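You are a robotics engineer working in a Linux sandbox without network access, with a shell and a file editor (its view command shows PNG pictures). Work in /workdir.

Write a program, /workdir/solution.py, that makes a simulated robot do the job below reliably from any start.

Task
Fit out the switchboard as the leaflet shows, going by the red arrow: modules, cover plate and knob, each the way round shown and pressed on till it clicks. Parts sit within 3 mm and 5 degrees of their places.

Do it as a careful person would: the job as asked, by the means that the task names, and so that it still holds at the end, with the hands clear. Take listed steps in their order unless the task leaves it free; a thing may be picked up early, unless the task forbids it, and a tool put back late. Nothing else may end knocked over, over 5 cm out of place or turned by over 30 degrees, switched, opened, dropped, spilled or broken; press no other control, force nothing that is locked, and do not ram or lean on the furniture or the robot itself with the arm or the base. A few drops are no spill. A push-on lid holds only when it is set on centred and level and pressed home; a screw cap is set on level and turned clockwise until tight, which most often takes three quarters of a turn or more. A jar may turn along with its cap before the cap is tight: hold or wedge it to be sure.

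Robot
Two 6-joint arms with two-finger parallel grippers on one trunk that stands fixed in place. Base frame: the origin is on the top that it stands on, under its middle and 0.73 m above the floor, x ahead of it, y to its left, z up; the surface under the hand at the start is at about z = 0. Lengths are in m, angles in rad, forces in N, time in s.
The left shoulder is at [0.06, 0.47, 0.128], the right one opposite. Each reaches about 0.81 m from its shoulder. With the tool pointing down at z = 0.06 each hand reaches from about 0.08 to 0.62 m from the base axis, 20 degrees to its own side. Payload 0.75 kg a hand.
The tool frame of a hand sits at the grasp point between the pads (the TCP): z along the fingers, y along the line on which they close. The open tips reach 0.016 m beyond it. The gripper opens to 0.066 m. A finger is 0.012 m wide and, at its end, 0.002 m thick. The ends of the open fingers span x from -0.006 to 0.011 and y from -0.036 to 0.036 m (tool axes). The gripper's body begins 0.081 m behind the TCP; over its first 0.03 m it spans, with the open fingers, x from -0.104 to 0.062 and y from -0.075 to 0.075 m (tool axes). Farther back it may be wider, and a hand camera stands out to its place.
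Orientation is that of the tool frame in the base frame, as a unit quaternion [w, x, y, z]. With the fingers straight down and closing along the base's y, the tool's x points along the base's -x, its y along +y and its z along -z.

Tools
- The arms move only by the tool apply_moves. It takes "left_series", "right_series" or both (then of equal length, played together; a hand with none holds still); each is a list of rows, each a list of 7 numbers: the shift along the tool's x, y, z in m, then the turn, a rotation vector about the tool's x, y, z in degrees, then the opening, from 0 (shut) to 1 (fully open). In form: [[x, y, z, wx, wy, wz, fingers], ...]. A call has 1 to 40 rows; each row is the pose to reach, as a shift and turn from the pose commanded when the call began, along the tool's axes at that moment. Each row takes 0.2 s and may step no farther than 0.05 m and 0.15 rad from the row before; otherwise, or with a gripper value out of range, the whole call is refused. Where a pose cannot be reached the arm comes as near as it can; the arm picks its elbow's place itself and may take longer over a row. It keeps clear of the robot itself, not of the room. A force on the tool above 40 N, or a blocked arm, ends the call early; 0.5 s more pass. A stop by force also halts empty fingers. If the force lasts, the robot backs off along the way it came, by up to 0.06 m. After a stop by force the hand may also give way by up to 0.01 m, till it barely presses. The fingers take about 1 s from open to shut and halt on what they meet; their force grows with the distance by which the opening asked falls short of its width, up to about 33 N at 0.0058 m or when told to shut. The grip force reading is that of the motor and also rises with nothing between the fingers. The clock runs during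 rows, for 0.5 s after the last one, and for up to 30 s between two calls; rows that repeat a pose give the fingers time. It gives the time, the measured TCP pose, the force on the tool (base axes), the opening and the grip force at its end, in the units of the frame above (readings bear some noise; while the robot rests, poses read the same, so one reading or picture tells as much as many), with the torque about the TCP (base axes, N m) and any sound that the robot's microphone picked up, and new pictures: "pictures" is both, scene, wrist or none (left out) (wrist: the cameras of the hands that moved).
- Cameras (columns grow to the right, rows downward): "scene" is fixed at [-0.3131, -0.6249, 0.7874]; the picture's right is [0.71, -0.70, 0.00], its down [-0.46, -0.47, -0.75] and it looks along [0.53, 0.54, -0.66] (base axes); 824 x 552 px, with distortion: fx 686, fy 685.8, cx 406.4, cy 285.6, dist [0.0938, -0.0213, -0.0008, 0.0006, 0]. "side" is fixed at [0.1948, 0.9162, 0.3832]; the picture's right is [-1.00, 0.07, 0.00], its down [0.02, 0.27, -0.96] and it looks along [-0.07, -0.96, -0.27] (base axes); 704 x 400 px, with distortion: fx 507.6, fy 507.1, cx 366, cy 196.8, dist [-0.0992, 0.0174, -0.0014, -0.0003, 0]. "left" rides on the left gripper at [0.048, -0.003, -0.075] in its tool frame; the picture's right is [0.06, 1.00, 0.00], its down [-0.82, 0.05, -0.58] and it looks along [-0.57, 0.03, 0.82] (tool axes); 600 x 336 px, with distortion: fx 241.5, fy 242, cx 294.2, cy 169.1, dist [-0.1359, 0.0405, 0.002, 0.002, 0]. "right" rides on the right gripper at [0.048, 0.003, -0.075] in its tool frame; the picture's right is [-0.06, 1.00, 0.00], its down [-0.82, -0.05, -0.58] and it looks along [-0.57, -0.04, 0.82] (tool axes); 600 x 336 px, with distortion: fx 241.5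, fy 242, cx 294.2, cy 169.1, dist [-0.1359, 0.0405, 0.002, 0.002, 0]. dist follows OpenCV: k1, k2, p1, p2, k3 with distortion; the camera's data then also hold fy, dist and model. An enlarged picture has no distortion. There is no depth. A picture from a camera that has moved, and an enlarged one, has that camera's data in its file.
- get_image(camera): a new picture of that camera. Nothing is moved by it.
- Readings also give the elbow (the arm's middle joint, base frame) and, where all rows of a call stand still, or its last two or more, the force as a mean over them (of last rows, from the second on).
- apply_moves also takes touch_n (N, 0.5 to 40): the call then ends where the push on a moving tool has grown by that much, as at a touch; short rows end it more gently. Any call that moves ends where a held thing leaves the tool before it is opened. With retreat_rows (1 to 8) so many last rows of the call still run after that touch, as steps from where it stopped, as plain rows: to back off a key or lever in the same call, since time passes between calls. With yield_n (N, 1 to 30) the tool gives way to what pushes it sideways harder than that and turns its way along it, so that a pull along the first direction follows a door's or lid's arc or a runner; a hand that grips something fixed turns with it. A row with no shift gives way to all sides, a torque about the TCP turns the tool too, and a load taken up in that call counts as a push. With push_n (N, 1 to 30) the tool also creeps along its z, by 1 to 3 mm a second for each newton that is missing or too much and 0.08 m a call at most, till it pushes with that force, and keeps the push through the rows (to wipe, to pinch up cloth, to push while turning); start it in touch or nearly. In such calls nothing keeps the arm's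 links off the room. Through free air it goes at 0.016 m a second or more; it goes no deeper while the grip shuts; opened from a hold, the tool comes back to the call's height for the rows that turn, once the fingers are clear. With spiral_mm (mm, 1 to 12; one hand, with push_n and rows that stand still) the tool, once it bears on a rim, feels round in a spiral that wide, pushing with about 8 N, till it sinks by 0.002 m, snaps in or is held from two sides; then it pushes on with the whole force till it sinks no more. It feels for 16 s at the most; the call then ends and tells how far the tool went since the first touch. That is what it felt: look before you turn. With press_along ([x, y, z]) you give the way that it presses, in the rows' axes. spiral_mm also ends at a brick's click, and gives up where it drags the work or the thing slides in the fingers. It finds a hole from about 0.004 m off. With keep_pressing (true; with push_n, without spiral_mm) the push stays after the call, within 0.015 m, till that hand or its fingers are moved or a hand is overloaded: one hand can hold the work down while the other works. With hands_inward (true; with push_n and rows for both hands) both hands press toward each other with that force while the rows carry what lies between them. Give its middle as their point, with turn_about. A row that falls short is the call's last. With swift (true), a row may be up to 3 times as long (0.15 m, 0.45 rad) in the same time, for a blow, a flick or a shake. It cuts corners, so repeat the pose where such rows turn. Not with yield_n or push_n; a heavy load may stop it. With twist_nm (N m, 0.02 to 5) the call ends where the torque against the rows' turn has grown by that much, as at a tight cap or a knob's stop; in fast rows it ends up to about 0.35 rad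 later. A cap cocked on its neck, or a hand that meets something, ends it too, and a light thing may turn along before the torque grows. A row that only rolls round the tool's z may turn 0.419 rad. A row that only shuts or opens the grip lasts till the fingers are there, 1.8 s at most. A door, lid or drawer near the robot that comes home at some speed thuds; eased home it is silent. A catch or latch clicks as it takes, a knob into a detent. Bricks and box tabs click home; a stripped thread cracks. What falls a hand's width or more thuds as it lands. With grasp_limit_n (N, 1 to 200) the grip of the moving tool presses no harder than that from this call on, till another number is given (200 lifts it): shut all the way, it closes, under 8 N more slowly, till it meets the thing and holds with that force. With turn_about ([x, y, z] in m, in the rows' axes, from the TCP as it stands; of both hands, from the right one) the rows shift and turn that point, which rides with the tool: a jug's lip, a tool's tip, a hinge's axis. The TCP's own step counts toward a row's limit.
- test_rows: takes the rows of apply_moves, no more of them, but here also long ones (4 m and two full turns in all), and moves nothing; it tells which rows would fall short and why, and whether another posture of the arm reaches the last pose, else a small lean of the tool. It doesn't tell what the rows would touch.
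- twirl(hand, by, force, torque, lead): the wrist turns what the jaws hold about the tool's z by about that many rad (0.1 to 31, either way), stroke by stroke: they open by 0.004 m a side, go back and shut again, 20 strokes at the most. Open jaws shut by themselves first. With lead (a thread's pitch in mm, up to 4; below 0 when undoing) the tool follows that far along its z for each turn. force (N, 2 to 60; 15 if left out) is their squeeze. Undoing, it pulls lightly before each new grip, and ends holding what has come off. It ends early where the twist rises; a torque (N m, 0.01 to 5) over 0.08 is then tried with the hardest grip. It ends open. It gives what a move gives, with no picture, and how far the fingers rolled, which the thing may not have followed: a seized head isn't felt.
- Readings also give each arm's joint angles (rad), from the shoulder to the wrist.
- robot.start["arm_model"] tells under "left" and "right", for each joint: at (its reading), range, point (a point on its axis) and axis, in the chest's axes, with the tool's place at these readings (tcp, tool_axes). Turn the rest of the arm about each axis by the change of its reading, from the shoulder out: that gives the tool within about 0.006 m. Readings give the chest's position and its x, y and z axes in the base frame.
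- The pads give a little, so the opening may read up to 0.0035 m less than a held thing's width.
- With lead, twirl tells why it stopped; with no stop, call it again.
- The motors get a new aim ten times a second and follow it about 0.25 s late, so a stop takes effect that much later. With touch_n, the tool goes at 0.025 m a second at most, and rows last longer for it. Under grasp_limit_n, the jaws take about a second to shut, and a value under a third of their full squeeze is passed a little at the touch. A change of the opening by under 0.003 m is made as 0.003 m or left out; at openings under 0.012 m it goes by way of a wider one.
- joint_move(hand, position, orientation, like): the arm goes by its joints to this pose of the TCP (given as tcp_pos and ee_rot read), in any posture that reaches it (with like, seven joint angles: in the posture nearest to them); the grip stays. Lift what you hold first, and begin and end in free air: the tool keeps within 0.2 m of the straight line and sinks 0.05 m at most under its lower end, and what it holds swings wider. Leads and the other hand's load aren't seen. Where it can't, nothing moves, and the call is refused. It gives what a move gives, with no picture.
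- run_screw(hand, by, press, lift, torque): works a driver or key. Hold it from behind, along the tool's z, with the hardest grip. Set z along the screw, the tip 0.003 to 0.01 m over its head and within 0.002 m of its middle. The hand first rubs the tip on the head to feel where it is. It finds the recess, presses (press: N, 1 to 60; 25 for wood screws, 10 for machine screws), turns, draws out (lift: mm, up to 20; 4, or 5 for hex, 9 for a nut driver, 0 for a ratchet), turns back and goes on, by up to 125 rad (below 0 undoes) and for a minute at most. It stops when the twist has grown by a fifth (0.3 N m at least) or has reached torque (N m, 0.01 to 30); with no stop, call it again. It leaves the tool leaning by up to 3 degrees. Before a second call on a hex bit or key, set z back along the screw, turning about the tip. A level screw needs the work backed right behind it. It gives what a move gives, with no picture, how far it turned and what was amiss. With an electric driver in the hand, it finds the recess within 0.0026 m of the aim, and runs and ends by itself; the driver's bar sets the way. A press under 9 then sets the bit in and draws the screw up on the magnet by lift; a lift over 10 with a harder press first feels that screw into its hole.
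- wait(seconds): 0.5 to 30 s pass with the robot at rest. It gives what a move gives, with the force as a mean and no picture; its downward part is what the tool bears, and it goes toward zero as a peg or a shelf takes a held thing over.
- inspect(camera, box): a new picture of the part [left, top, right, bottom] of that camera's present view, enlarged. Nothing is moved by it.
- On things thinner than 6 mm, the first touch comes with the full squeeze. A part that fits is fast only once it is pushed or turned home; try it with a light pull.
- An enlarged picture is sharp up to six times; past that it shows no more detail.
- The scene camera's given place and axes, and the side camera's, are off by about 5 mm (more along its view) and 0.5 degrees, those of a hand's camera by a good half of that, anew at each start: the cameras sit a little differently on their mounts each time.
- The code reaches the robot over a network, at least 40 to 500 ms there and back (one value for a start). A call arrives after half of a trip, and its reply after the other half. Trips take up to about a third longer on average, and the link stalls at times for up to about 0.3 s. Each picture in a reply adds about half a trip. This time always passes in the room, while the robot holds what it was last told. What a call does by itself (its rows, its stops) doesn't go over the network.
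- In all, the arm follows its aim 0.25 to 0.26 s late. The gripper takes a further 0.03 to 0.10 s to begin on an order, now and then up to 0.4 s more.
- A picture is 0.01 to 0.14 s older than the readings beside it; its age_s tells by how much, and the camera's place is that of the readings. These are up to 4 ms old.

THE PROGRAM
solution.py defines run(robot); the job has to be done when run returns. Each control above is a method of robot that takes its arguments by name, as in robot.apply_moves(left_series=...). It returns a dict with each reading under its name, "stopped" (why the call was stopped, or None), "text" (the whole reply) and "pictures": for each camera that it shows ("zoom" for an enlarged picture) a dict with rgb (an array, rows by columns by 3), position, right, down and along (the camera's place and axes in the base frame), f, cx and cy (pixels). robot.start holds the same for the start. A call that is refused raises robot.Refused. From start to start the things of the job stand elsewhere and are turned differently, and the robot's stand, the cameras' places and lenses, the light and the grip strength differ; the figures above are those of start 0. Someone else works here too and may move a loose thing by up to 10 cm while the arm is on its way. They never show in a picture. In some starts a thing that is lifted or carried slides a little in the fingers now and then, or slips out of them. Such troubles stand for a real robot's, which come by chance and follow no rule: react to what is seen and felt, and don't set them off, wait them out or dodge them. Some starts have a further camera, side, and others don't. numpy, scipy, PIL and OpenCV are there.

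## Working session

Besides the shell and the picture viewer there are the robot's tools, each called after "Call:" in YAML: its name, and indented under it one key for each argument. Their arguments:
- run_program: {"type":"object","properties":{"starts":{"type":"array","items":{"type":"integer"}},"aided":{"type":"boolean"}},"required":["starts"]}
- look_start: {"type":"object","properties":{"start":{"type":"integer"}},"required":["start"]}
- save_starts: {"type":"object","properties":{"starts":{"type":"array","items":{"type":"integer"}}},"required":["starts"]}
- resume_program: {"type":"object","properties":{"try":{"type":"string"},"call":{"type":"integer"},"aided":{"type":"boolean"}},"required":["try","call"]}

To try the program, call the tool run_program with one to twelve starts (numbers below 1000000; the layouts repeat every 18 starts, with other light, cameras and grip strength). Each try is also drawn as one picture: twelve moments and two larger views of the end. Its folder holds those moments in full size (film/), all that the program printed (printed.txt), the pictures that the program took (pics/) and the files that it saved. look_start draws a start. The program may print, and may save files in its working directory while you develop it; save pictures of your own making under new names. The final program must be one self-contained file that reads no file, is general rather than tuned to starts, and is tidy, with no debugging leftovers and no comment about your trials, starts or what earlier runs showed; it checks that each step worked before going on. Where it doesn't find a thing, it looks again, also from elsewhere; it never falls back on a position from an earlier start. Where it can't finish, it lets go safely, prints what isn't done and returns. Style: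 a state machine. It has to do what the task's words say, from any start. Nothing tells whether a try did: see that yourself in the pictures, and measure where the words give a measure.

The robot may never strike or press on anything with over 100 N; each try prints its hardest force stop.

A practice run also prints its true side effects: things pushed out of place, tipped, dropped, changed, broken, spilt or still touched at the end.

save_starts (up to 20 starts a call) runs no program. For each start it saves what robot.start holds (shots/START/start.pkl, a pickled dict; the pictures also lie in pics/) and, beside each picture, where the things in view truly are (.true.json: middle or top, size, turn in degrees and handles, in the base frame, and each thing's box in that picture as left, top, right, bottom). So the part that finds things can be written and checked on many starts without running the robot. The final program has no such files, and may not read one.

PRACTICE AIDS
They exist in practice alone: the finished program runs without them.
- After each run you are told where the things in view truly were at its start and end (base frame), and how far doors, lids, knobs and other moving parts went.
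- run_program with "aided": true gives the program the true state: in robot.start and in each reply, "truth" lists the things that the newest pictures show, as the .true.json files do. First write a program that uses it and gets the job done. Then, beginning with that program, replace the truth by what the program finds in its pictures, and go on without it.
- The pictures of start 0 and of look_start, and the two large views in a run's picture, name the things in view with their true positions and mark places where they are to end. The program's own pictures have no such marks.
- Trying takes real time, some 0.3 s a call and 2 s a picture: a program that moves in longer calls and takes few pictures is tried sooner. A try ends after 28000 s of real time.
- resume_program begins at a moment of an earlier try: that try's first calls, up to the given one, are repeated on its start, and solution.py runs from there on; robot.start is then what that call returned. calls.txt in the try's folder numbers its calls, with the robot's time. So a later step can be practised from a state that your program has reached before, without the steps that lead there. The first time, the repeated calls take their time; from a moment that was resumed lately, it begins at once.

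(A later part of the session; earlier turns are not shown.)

View /workdir/pics/m0.png

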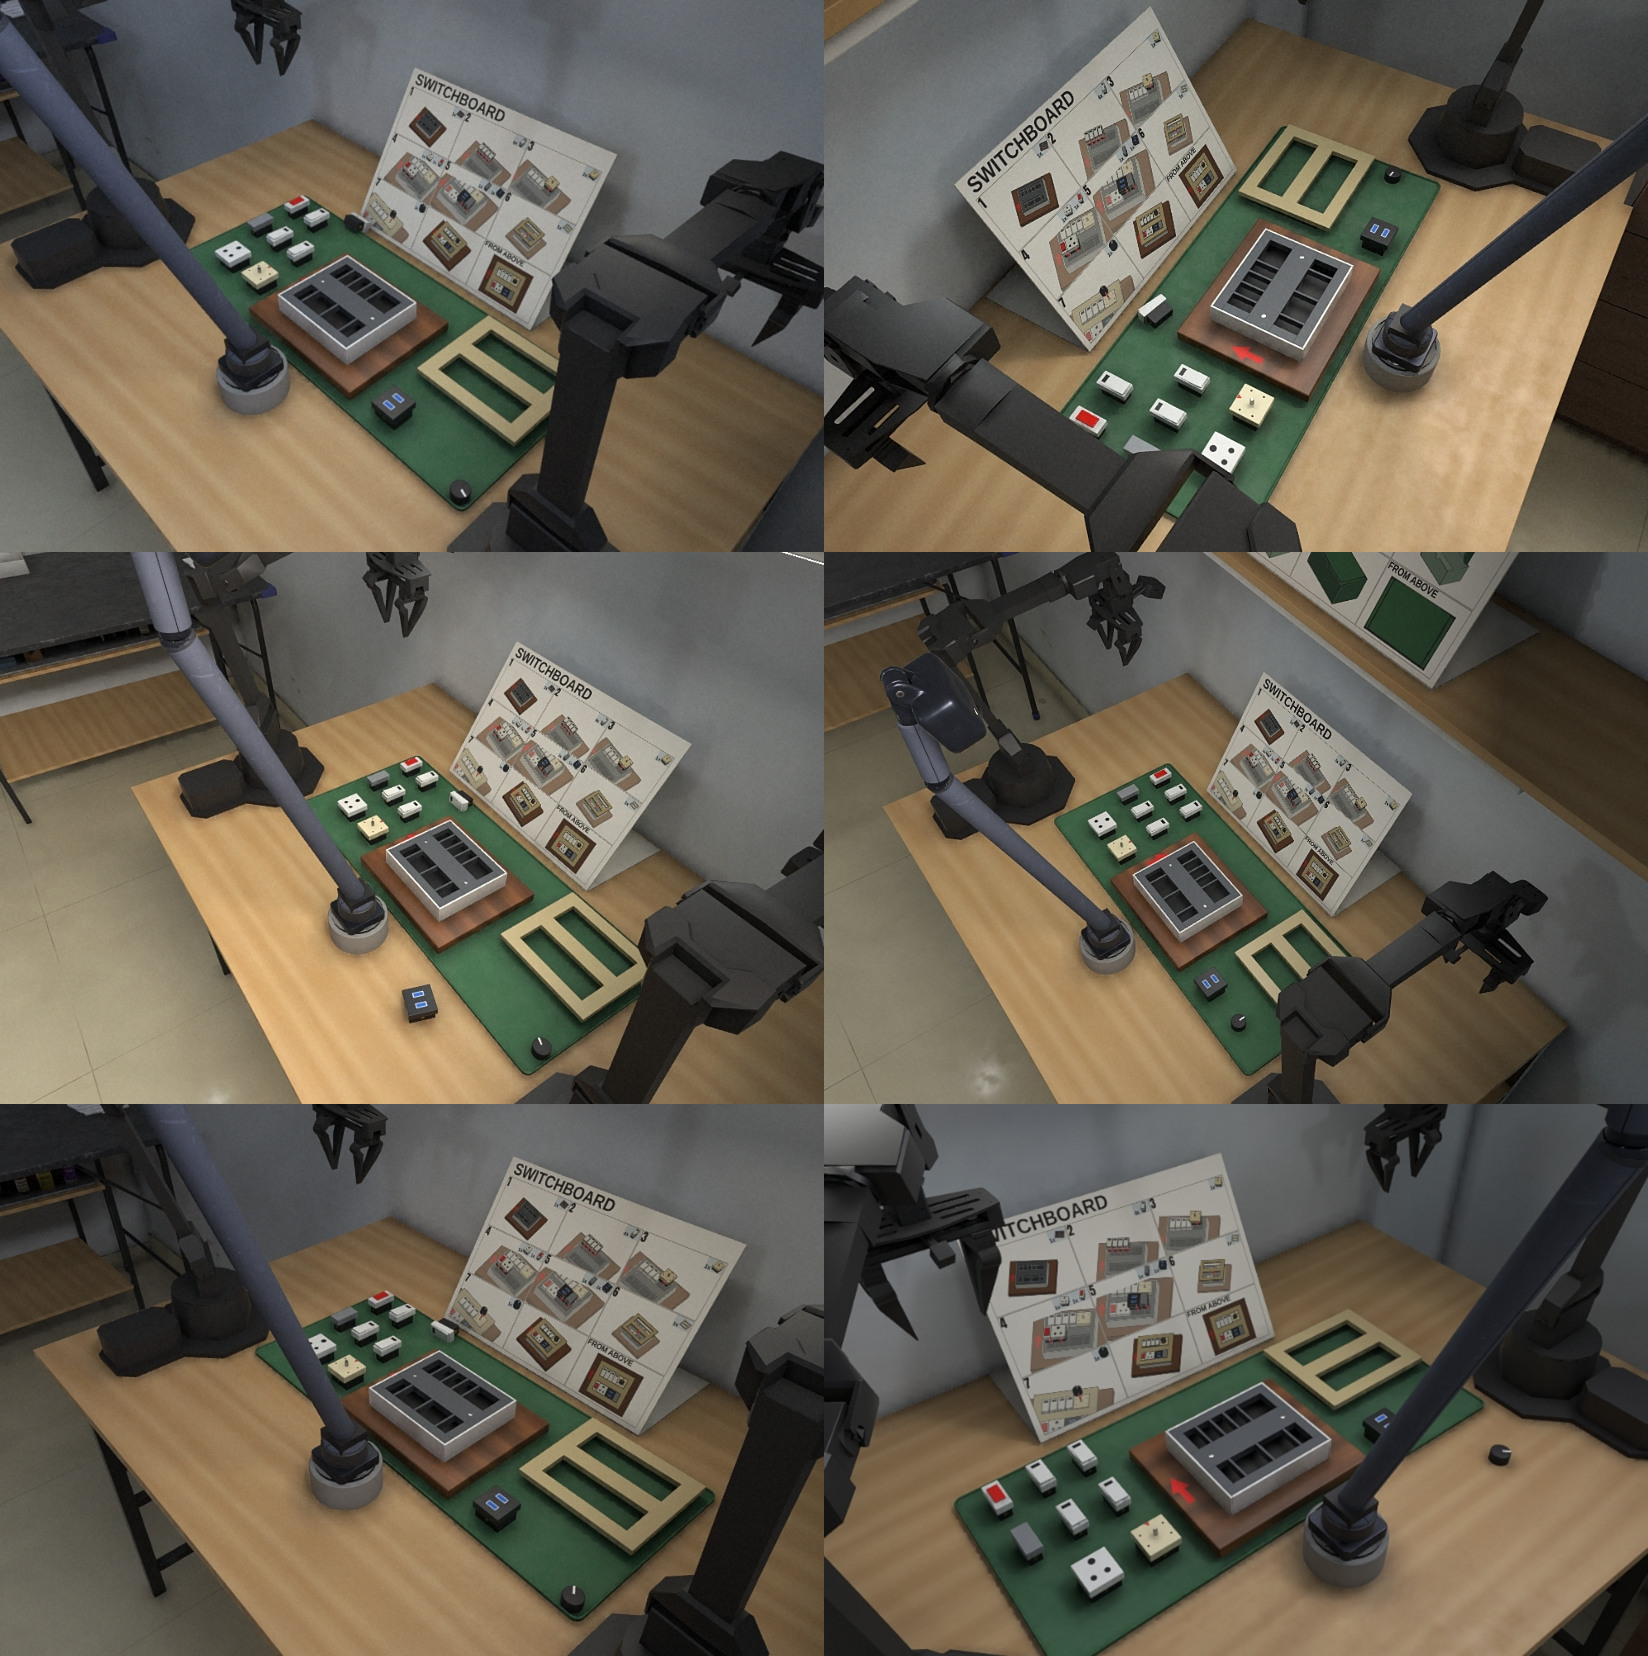

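View /workdir/pics/m1.png

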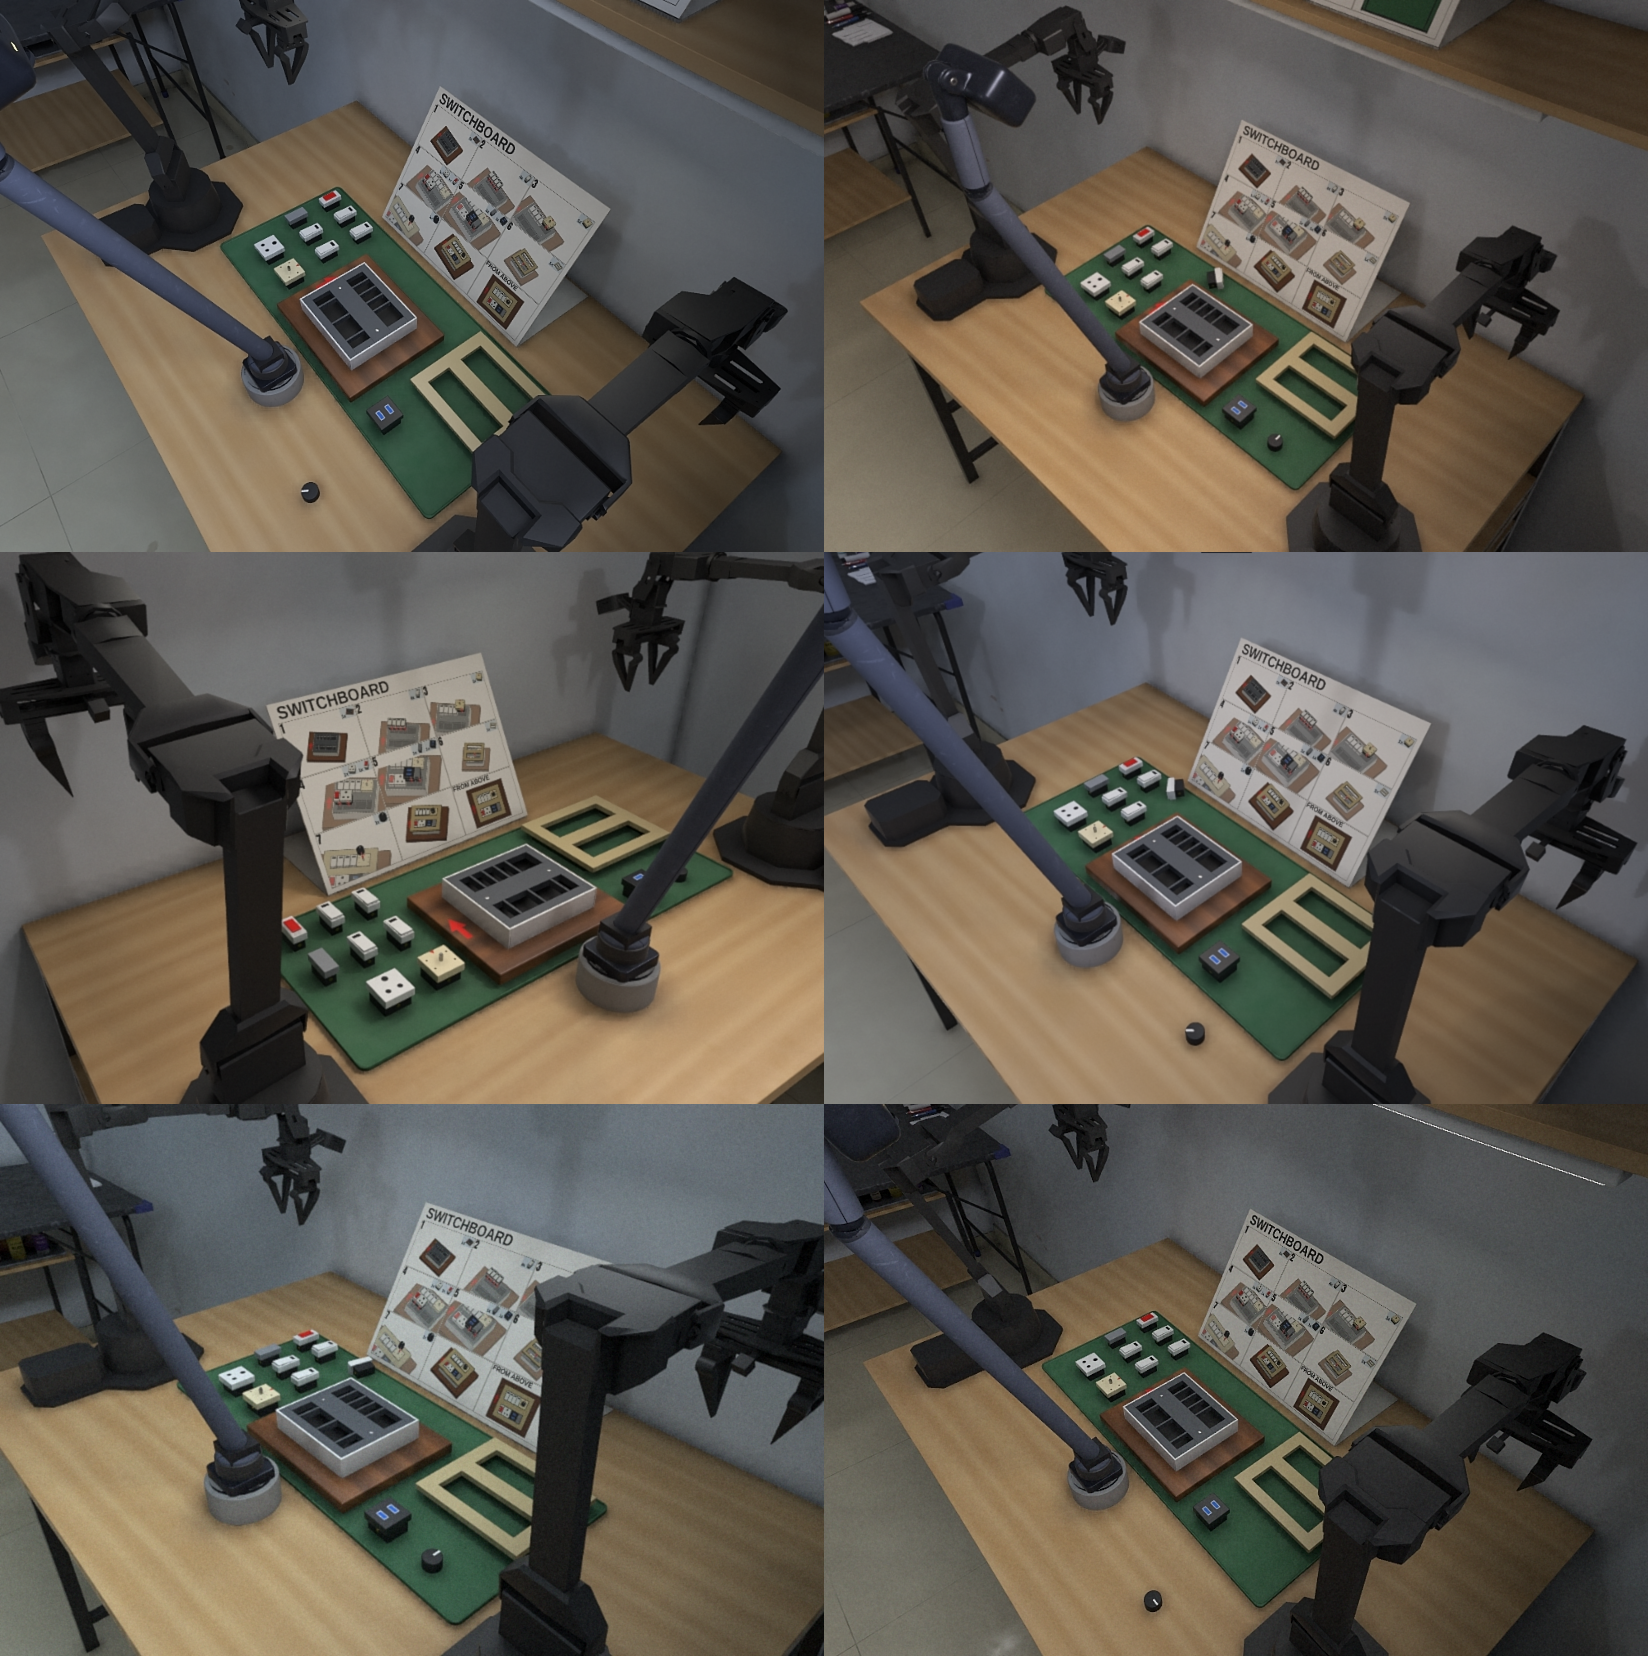

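View /workdir/pics/m2.png

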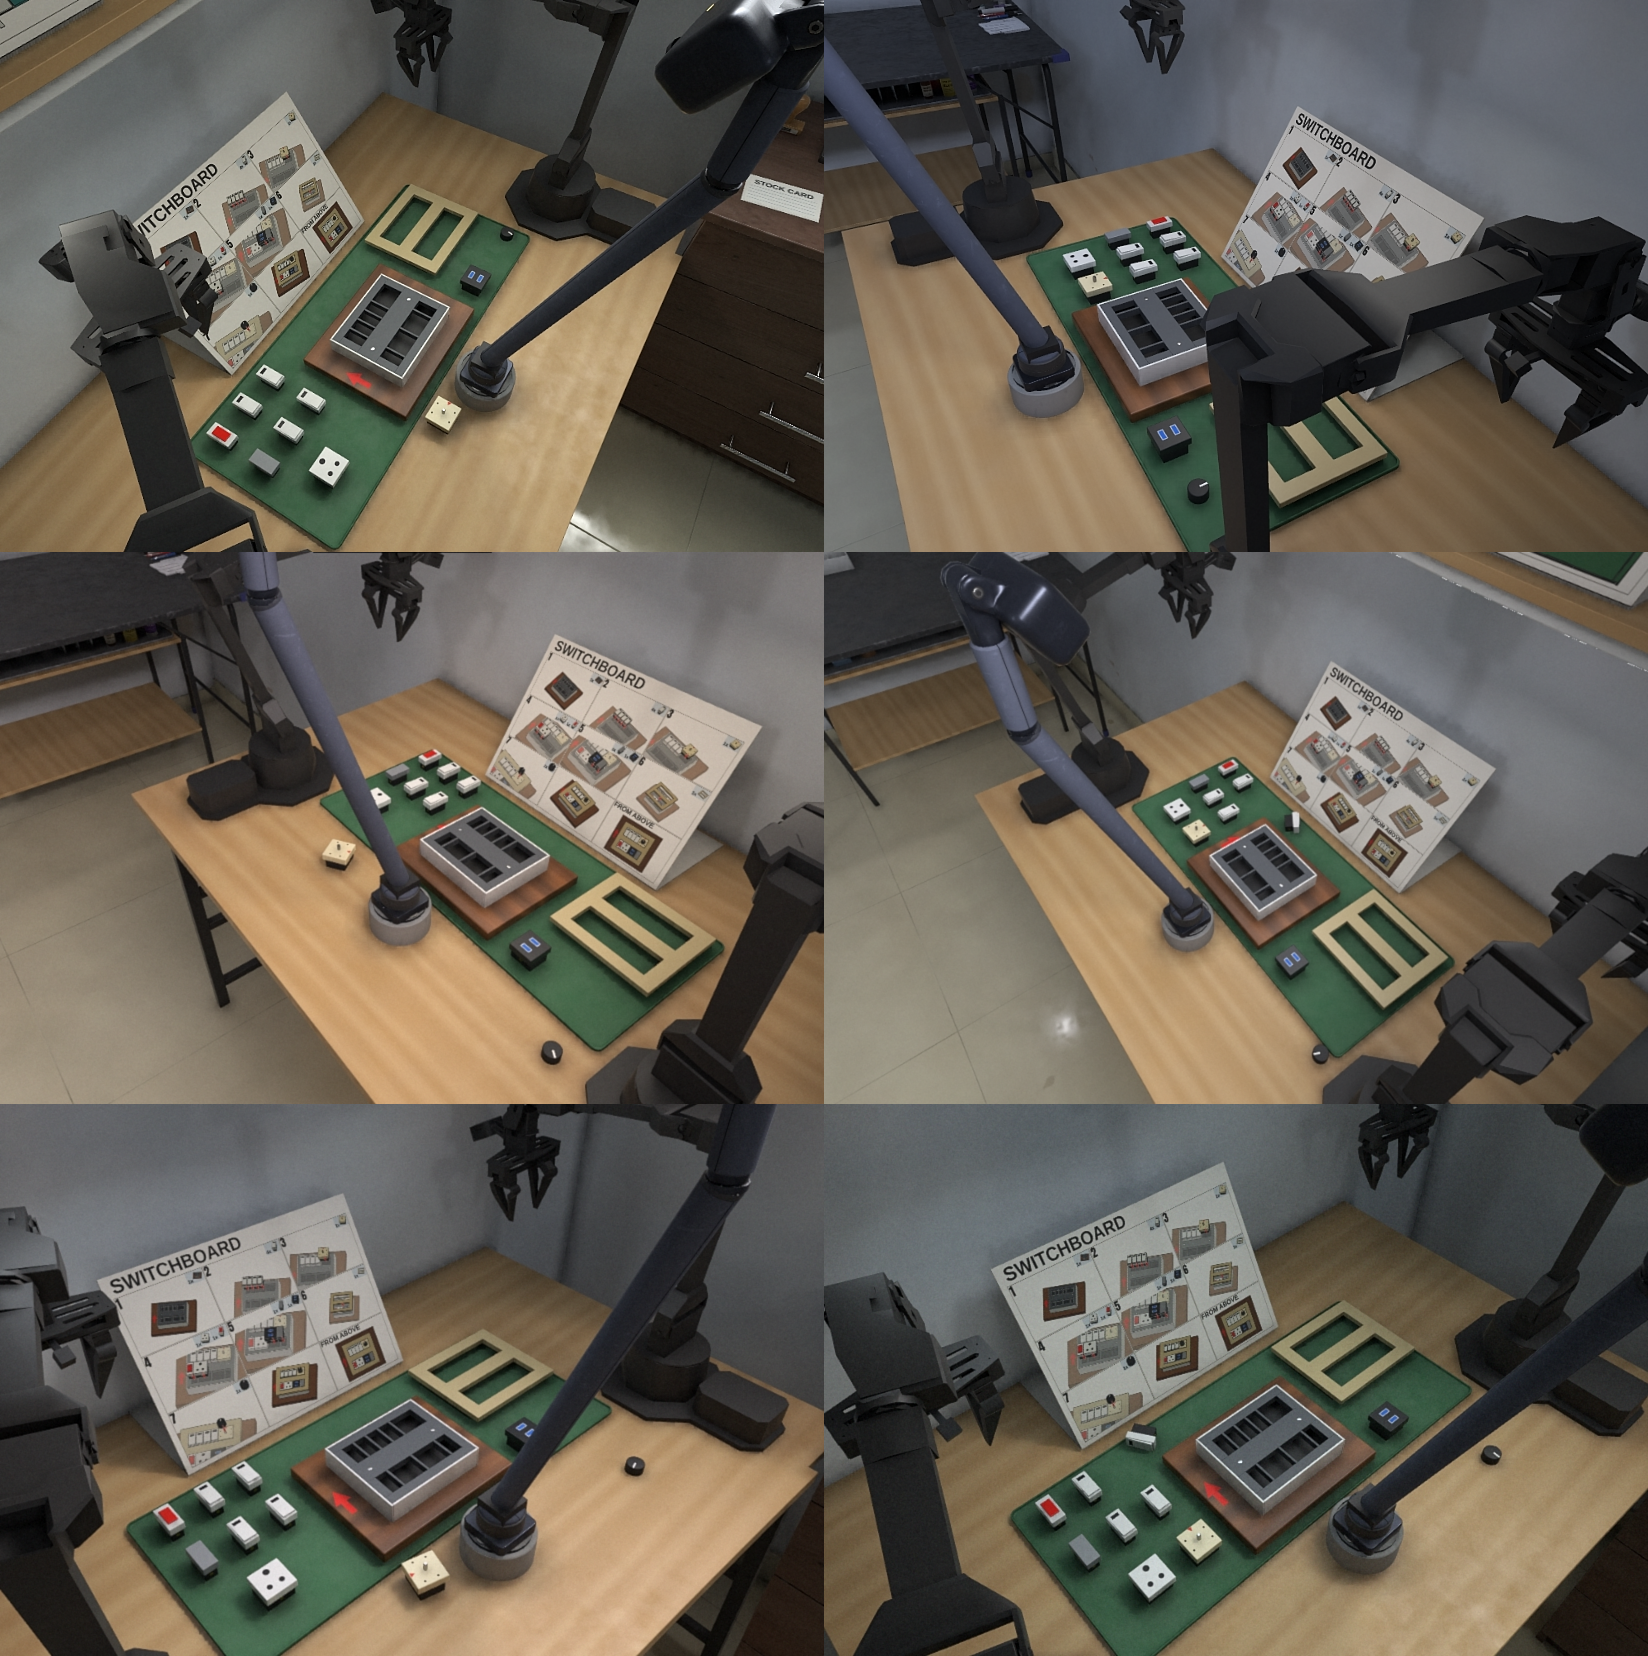

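```bash
cd /workdir; cat > solution.py <<'EOF'
import numpy as np, cv2, pickle
def run(robot):
    print([m for m in dir(robot) if not m.startswith('_')])
    boxes=[('scene',[160,40,330,200]),('scene',[280,40,460,200]),('scene',[180,170,330,340]),('scene',[300,130,460,300]),('scene',[350,160,440,250]),('scene',[310,260,560,450]),('scene',[140,320,360,510]),('scene',[430,190,640,330])]
    for c,b in boxes:
        r=robot.inspect(camera=c,box=b)
        print(r['text'])
        z=r['pictures']['zoom']
        print({k:(v if k!='rgb' else v.shape) for k,v in z.items()})
    print(r.keys())
    print(r.get('truth'))
EOF
```

```text
(no output)
```

Call:
run_program:
  starts: [5]
  aided: true

```text
start 5: the program ran to its end; ended at 5 s after 8 calls; force stops 0; side effects: none; picture: runs/002_start5/film.png
truly, at the start (base frame, m): switchboard base middle [0.184, 0.005, 0.032], turned -90.0 degrees; white switch module middle [0.314, 0.185, 0.021], turned -90.0 degrees; white switch module middle [0.314, 0.245, 0.021], turned -90.0 degrees; white switch module middle [0.229, 0.185, 0.021], turned -90.0 degrees; white switch module middle [0.229, 0.245, 0.021], turned -90.0 degrees; red indicator module middle [0.314, 0.305, 0.021], turned -90.0 degrees; grey blank module middle [0.229, 0.305, 0.019], turned -90.0 degrees; white socket module middle [0.139, 0.26, 0.019], turned -90.0 degrees; black charger module middle [0.109, -0.18, 0.019], turned -90.0 degrees; cream regulator module middle [0.139, 0.18, 0.025], turned -90.0 degrees; gold cover plate middle [0.264, -0.245, 0.021], turned -90.0 degrees; black regulator knob middle [-0.013, -0.278, 0.008], turned 137.0 degrees; switchboard leaflet middle [0.484, 0.0, 0.133], turned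 -91.0 degrees
truly, at the end (base frame, m): switchboard base middle [0.184, 0.005, 0.032], turned -90.0 degrees; white switch module middle [0.314, 0.185, 0.021], turned -90.0 degrees; white switch module middle [0.314, 0.245, 0.021], turned -90.0 degrees; white switch module middle [0.229, 0.185, 0.021], turned -90.0 degrees; white switch module middle [0.229, 0.245, 0.021], turned -90.0 degrees; red indicator module middle [0.314, 0.305, 0.021], turned -90.0 degrees; grey blank module middle [0.229, 0.305, 0.019], turned -90.0 degrees; white socket module middle [0.139, 0.26, 0.019], turned -90.0 degrees; black charger module middle [0.109, -0.18, 0.019], turned -90.0 degrees; cream regulator module middle [0.139, 0.18, 0.025], turned -90.0 degrees; gold cover plate middle [0.264, -0.245, 0.021], turned -90.0 degrees; black regulator knob middle [-0.013, -0.278, 0.008], turned 137.0 degrees; switchboard leaflet middle [0.484, 0.0, 0.133], turned -91.0 degrees
.7502]), 'along': array([ 0.5976, -0.4534, -0.6613]), 'f': 2180.0, 'cx': 862.6, 'cy': -99.4, 'age_s': 0.022, 'rgb': (549, 824, 3)}
3.93 times; it has an f, cx and cy of its own
{'position': array([-0.3553,  0.4396,  0.7588]), 'right': array([-0.6044, -0.7967,  0.    ]), 'down': array([-0.5268,  0.3997, -0.7502]), 'along': array([ 0.5976, -0.4534, -0.6613]), 'f': 2941.8, 'cx': -89.0, 'cy': 374.8, 'age_s': 0.033, 'rgb': (549, 824, 3)}
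dict_keys(['stopped', 'text', '3.93 times; it has an f, cx and cy of its own', 'truth', 'pictures'])
[{'name': 'switchboard base', 'centre': [0.184, 0.005, 0.032], 'size': [0.25, 0.21, 0.056], 'yaw': -90.0, 'tilt': 0, 'foot_top_z': [0.004, 0.06]}, {'name': 'white switch module', 'centre': [0.314, 0.185, 0.021], 'size': [0.022, 0.045, 0.034], 'yaw': -90.0, 'tilt': 0, 'foot_top_z': [0.004, 0.038]}, {'name': 'white switch module', 'centre': [0.314, 0.245, 0.021], 'size': [0.022, 0.045, 0.034], 'yaw': -90.0, 'tilt': 0, 'foot_top_z': [0.004, 0.038]}, {'name': 'white switch module', 'centre': [0.229, 0.185, 0.021], 'size': [0.022, 0.045, 0.034], 'yaw': -90.0, 'tilt': 0, 'foot_top_z': [0.004, 0.038]}, {'name': 'white switch module', 'centre': [0.229, 0.245, 0.021], 'size': [0.022, 0.045, 0.034], 'yaw': -90.0, 'tilt': 0, 'foot_top_z': [0.004, 0.038]}, {'name': 'red indicator module', 'centre': [0.314, 0.305, 0.021], 'size': [0.022, 0.045, 0.033], 'yaw': -90.0, 'tilt': 0, 'foot_top_z': [0.004, 0.037]}, {'name': 'grey blank module', 'centre': [0.229, 0.305, 0.019], 'size': [0.022, 0.045, 0.03], 'yaw': -90.0, 'tilt': 0, 'foot_top_z': [0.004, 0.034]}, {'name': 'white socket module', 'centre': [0.139, 0.26, 0.019], 'size': [0.044, 0.045, 0.03], 'yaw': -90.0, 'tilt': 0, 'foot_top_z': [0.004, 0.034]}, {'name': 'black charger module', 'centre': [0.109, -0.18, 0.019], 'size': [0.044, 0.045, 0.03], 'yaw': -90.0, 'tilt': 0, 'foot_top_z': [0.004, 0.034]}, {'name': 'cream regulator module', 'centre': [0.139, 0.18, 0.025], 'size': [0.044, 0.045, 0.041], 'yaw': -90.0, 'tilt': 0, 'foot_top_z': [0.004, 0.045]}, {'name': 'gold cover plate', 'centre': [0.264, -0.245, 0.021], 'size': [0.184, 0.164, 0.01], 'yaw': -90.0, 'tilt': 0, 'foot_top_z': [0.016, 0.026]}, {'name': 'black regulator knob', 'centre':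 [-0.013, -0.278, 0.008], 'size': [0.027, 0.027, 0.016], 'yaw': 137.0, 'tilt': 0, 'foot_top_z': [0.0, 0.016]}, {'name': 'switchboard leaflet', 'centre': [0.484, 0.0, 0.133], 'size': [0.42, 0.193, 0.265], 'yaw': -91.0, 'tilt': 0, 'foot_top_z': [0.0, 0.265]}]
```

```bash
cd /workdir; ls -R runs/002_start5 | head -60; cat runs/002_start5/printed.txt | head -5; cat runs/002_start5/calls.txt; python3 -c "
from PIL import Image
import glob
fs=sorted(glob.glob('runs/002_start5/pics/*zoom*.png'))
print(fs)
for k in range(2):
    W=Image.new('RGB',(824*2,552*2))
    for i,f in enumerate(fs[k*4:k*4+4]):
        W.paste(Image.open(f),((i%2)*824,(i//2)*552))
    W.save(f'/workdir/pics/z{k}.png')
"
```

```text
runs/002_start5:
calls.txt
film
film.png
pics
printed.txt
solution.py

runs/002_start5/film:
00_0s.png
01_0s.png
02_0s.png
03_0s.png
04_0s.png
05_0s.png
06_5s.png
07_5s.png
08_5s.png
09_5s.png
10_5s.png
11_5s.png

runs/002_start5/pics:
000_left.json
000_left.png
000_right.json
000_right.png
000_scene.json
000_scene.png
000_side.json
000_side.png
001_zoom.json
001_zoom.png
002_zoom.json
002_zoom.png
003_zoom.json
003_zoom.png
004_zoom.json
004_zoom.png
005_zoom.json
005_zoom.png
006_zoom.json
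006_zoom.png
007_zoom.json
007_zoom.png
008_zoom.json
008_zoom.png
['Refused', 'start']
3.47 times; it has an f, cx and cy of its own
{'position': array([-0.3553,  0.4396,  0.7588]), 'right': array([-0.6044, -0.7967,  0.    ]), 'down': array([-0.5268,  0.3997, -0.7502]), 'along': array([ 0.5976, -0.4534, -0.6613]), 'f': 2598.8, 'cx': 966.3, 'cy': 843.2, 'age_s': 0.035, 'rgb': (549, 824, 3)}
3.48 times; it has an f, cx and cy of its own
{'position': array([-0.3553,  0.4396,  0.7588]), 'right': array([-0.6044, -0.7967,  0.    ]), 'down': array([-0.5268,  0.3997, -0.7502]), 'along': array([ 0.5976, -0.4534, -0.6613]), 'f': 2605.6, 'cx': 537.9, 'cy': 845.9, 'age_s': 0.039, 'rgb': (549, 824, 3)}
1 0.2 s inspect
2 0.9 s inspect
3 1.5 s inspect
4 2.1 s inspect
5 2.7 s inspect
6 3.4 s inspect
7 4.0 s inspect
8 4.6 s inspect
['runs/002_start5/pics/001_zoom.png', 'runs/002_start5/pics/002_zoom.png', 'runs/002_start5/pics/003_zoom.png', 'runs/002_start5/pics/004_zoom.png', 'runs/002_start5/pics/005_zoom.png', 'runs/002_start5/pics/006_zoom.png', 'runs/002_start5/pics/007_zoom.png', 'runs/002_start5/pics/008_zoom.png']
```

View /workdir/pics/z0.png

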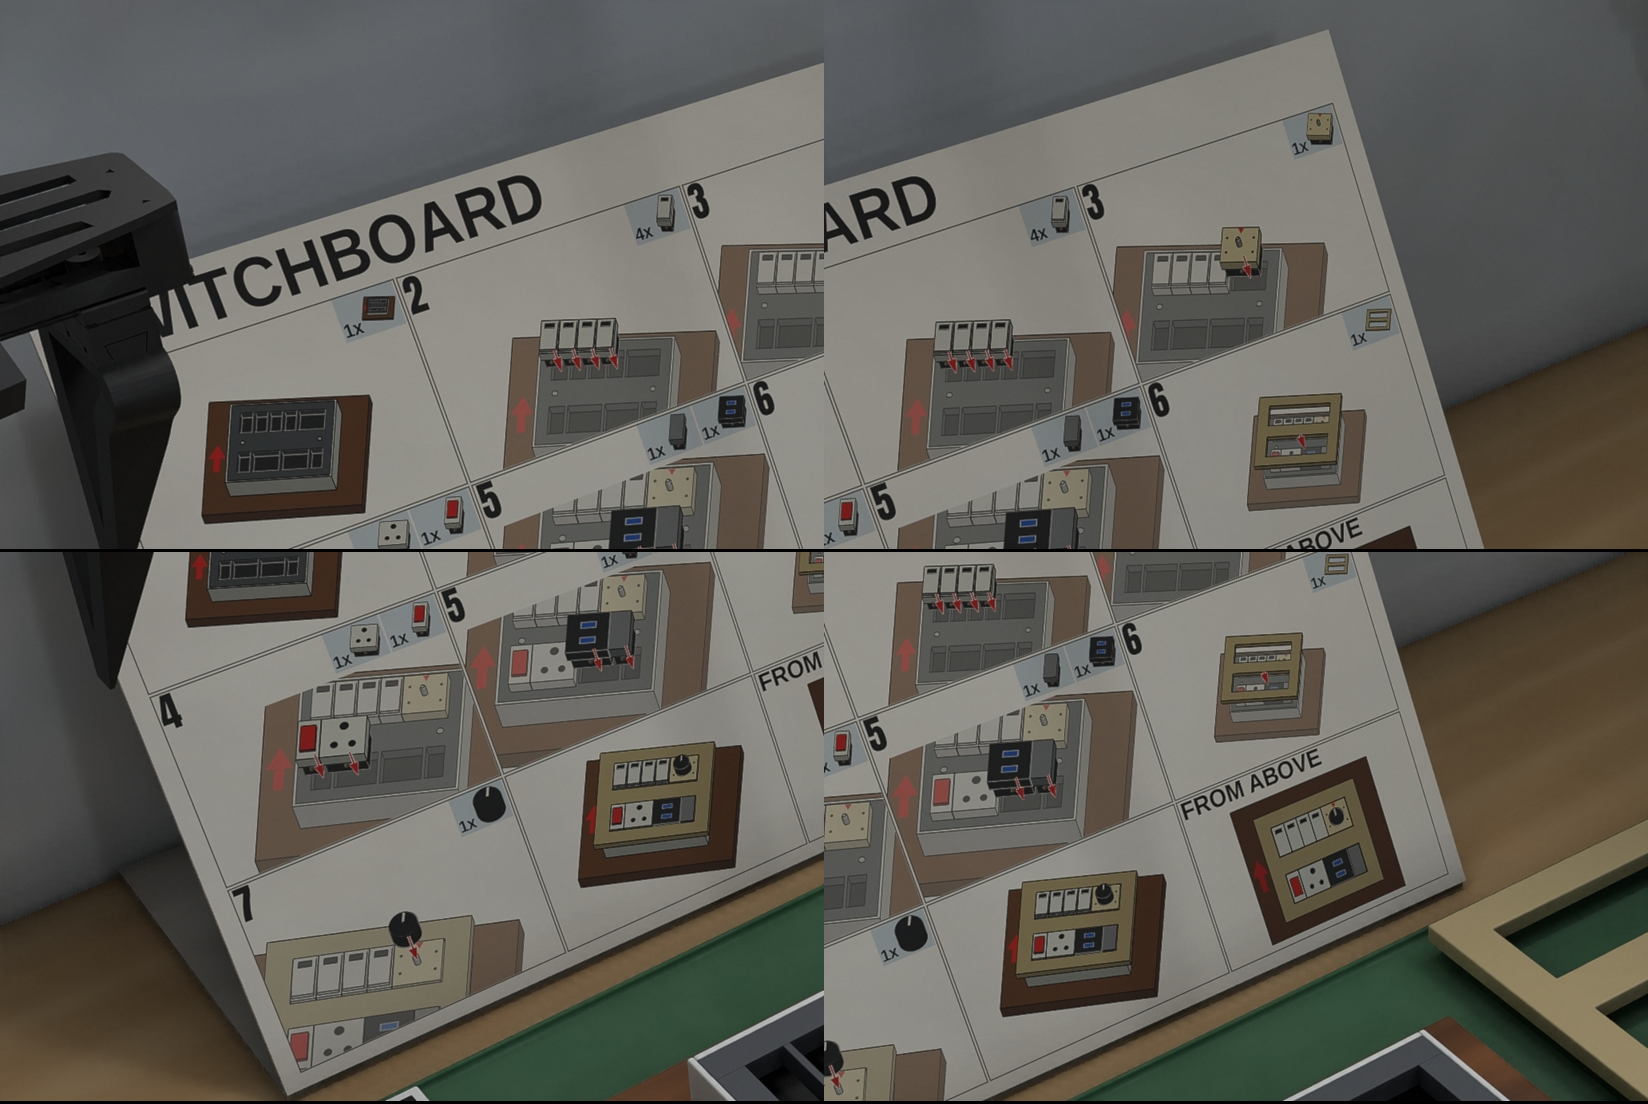

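View /workdir/pics/z1.png

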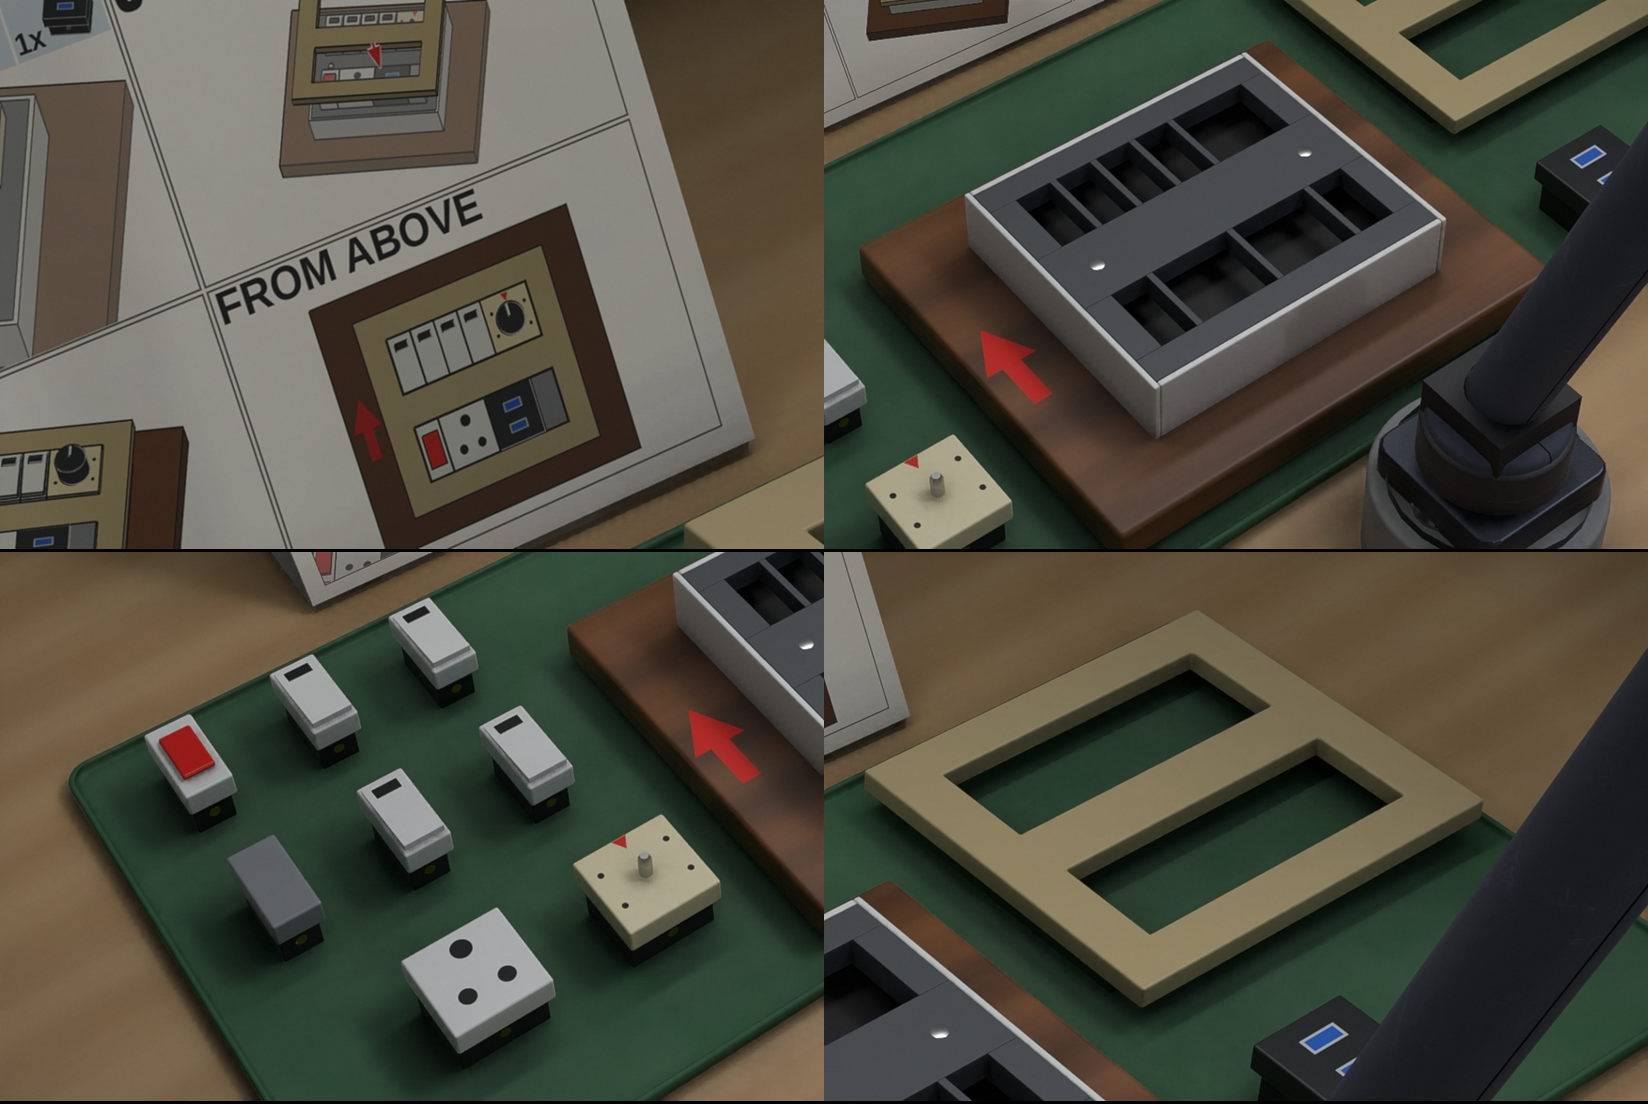

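View /workdir/runs/002_start5/film.png

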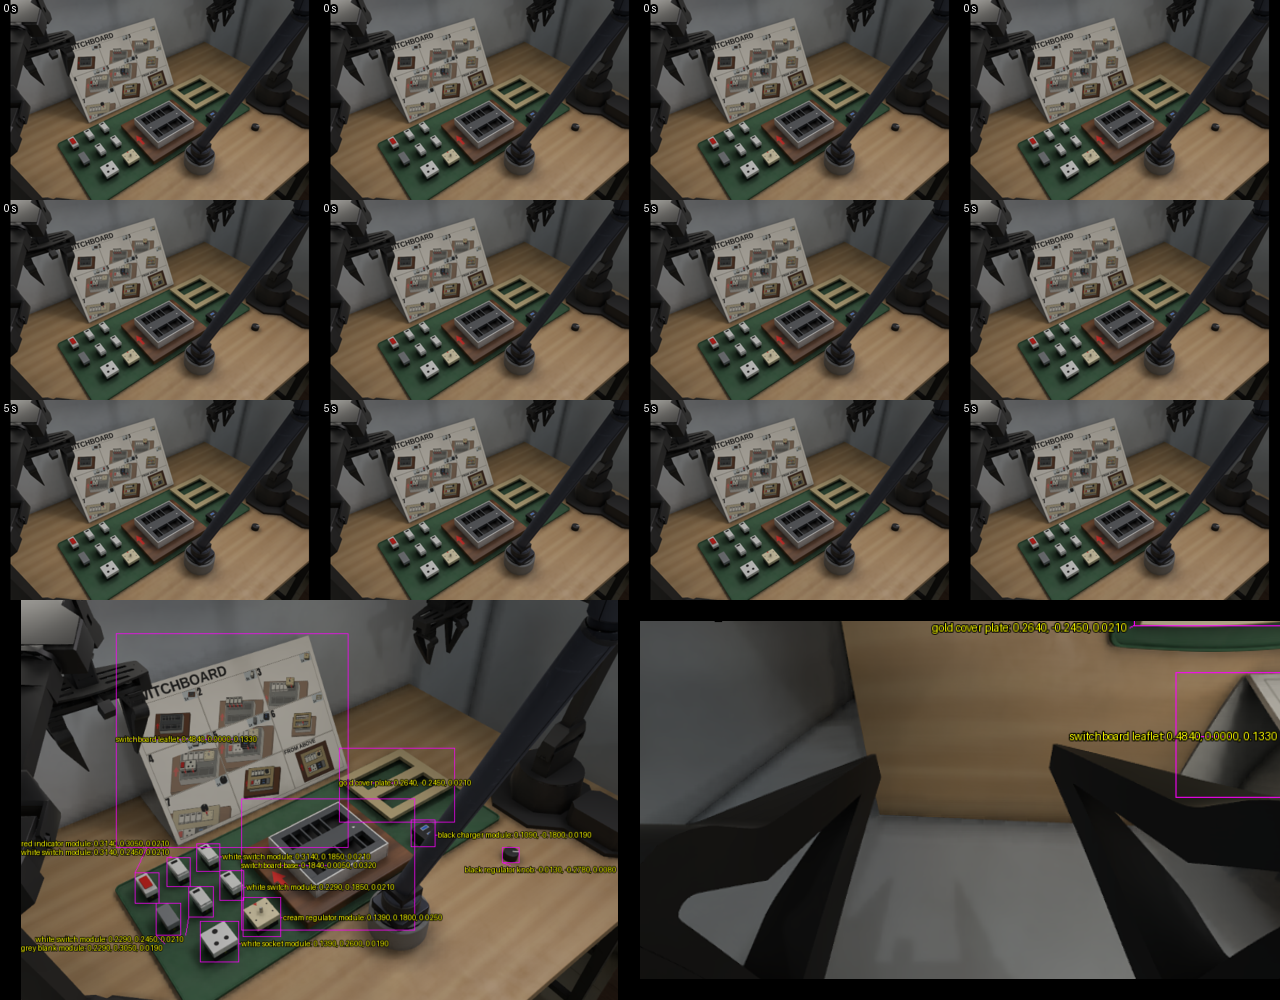

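```bash
mkdir -p /workdir/dev; cd /workdir; cat > dev/base0.py <<'EOF'
import numpy as np, cv2, pickle, time
from scipy.spatial.transform import Rotation as Rot
LOG=[]
def q2R(q): return Rot.from_quat([q[1],q[2],q[3],q[0]]).as_matrix()
def R2q(R):
    x,y,z,w=Rot.from_matrix(R).as_quat(); return [float(w),float(x),float(y),float(z)]
def Rz(d): return Rot.from_euler('z',d,degrees=True).as_matrix()
def Ry(d): return Rot.from_euler('y',d,degrees=True).as_matrix()
def Rx(d): return Rot.from_euler('x',d,degrees=True).as_matrix()
R0=np.diag([-1.,1,-1])
class Arm:
    def __init__(s,robot,name):
        s.robot=robot; s.n=name; s.r=robot.start
        s.p=np.array(s.r[name+'_tcp_pos']); s.R=q2R(s.r[name+'_ee_rot']); s.g=1.0
    def meas(s): return np.array(s.r[s.n+'_tcp_pos']), q2R(s.r[s.n+'_ee_rot'])
    def go(s,p,R=None,g=None,step=0.03,hold=0,tag='',show=False,**kw):
        p=np.array(p,float); R=s.R if R is None else R; g=s.g if g is None else g
        d=s.R.T@(p-s.p); w=Rot.from_matrix(s.R.T@R).as_rotvec()
        n=int(max(1,np.ceil(np.linalg.norm(d)/step),np.ceil(np.linalg.norm(w)/0.12)))
        rows=[[*map(float,d*k/n),*map(float,np.degrees(w*k/n)),float(g)] for k in range(1,n+1)]
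        rows+= [rows[-1]]*hold
        s.r=s.robot.apply_moves(**{s.n+'_series':rows},**kw)
        s.p,s.R,s.g=p,R,g
        mp,mR=s.meas()
        print(tag,s.n,'cmd',p.round(4),'err mm',((mp-p)*1e3).round(1),'deg',np.degrees(Rot.from_matrix(mR@R.T).as_rotvec()).round(2),'F',s.r[s.n+'_ft_force'],'w',s.r[s.n+'_width'],s.r['stopped'])
        if show: print(s.r['text'])
        LOG.append(dict(kind='move',hand=s.n,p=p,R=R,r=s.r,tag=tag))
        return s.r
def pic(robot,cam,box=None,tag=''):
    r=robot.get_image(camera=cam) if box is None else robot.inspect(camera=cam,box=list(box))
    LOG.append(dict(kind='pic',cam=cam,box=box,r=r,tag=tag))
    return r
def save():
    pickle.dump(LOG,open('log.pkl','wb'))
EOF
cat dev/base0.py > solution.py; cat >> solution.py <<'EOF'
def run(robot):
    L=Arm(robot,'left'); Rr=Arm(robot,'right')
    t=time.time()
    L.go([0.25,0.30,0.22],Rz(-60)@R0,show=True,pictures='wrist')
    print(time.time()-t)
    L.go([0.23,0.25,0.12],Rz(-90)@R0,pictures='wrist')
    L.go([0.229,0.245,0.06],Rz(-90)@R0,pictures='wrist')
    print(time.time()-t)
    r=pic(robot,'left',[200,20,400,132]); print(r['text'])
    print(time.time()-t)
    r=pic(robot,'left'); print(r['text'])
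    print(time.time()-t)
    L.go([0.229,0.245,0.16],Rz(-90)@R0)
    L.go([0.184,0.0,0.2],Rz(-90)@R0,pictures='wrist')
    pic(robot,'left',[150,0,450,168])
    L.go([0.22,0.03,0.11],Rz(-90)@R0,pictures='both')
    pic(robot,'left',[150,0,450,168])
    for i in range(6):
        L.go(L.p+[0.001,0,0])
    for i in range(6):
        L.go(L.p+[-0.001,0,0])
    for i in range(6):
        L.go(L.p+[0,0.001,0])
    for i in range(6):
        L.go(L.p+[0,-0.001,0])
    for i in range(4):
        L.go(L.p+[0,0,0.001])
    for i in range(4):
        L.go(L.p+[0,0,-0.001])
    print(time.time()-t)
    r=robot.wait(seconds=2); print(r['text'])
    print(robot.test_rows(left_series=[[0,0,-0.1,0,0,0,1],[0,0,-0.1,0,60,0,1],[0,0,-0.1,0,-60,0,1],[0,0,-0.1,60,0,0,1],[-0.3,0,-0.1,0,0,0,1]])['text'])
    L.go([0.184,0.0,0.25],Rz(-90)@R0@Ry(30),pictures='both')
    L.go([0.25,0.30,0.25],Rz(-60)@R0,g=0.0,pictures='wrist',show=True)
    Rr.go([0.2,-0.25,0.2],Rz(90)@R0,pictures='both')
    save()
EOF
```

```text
(no output)
```

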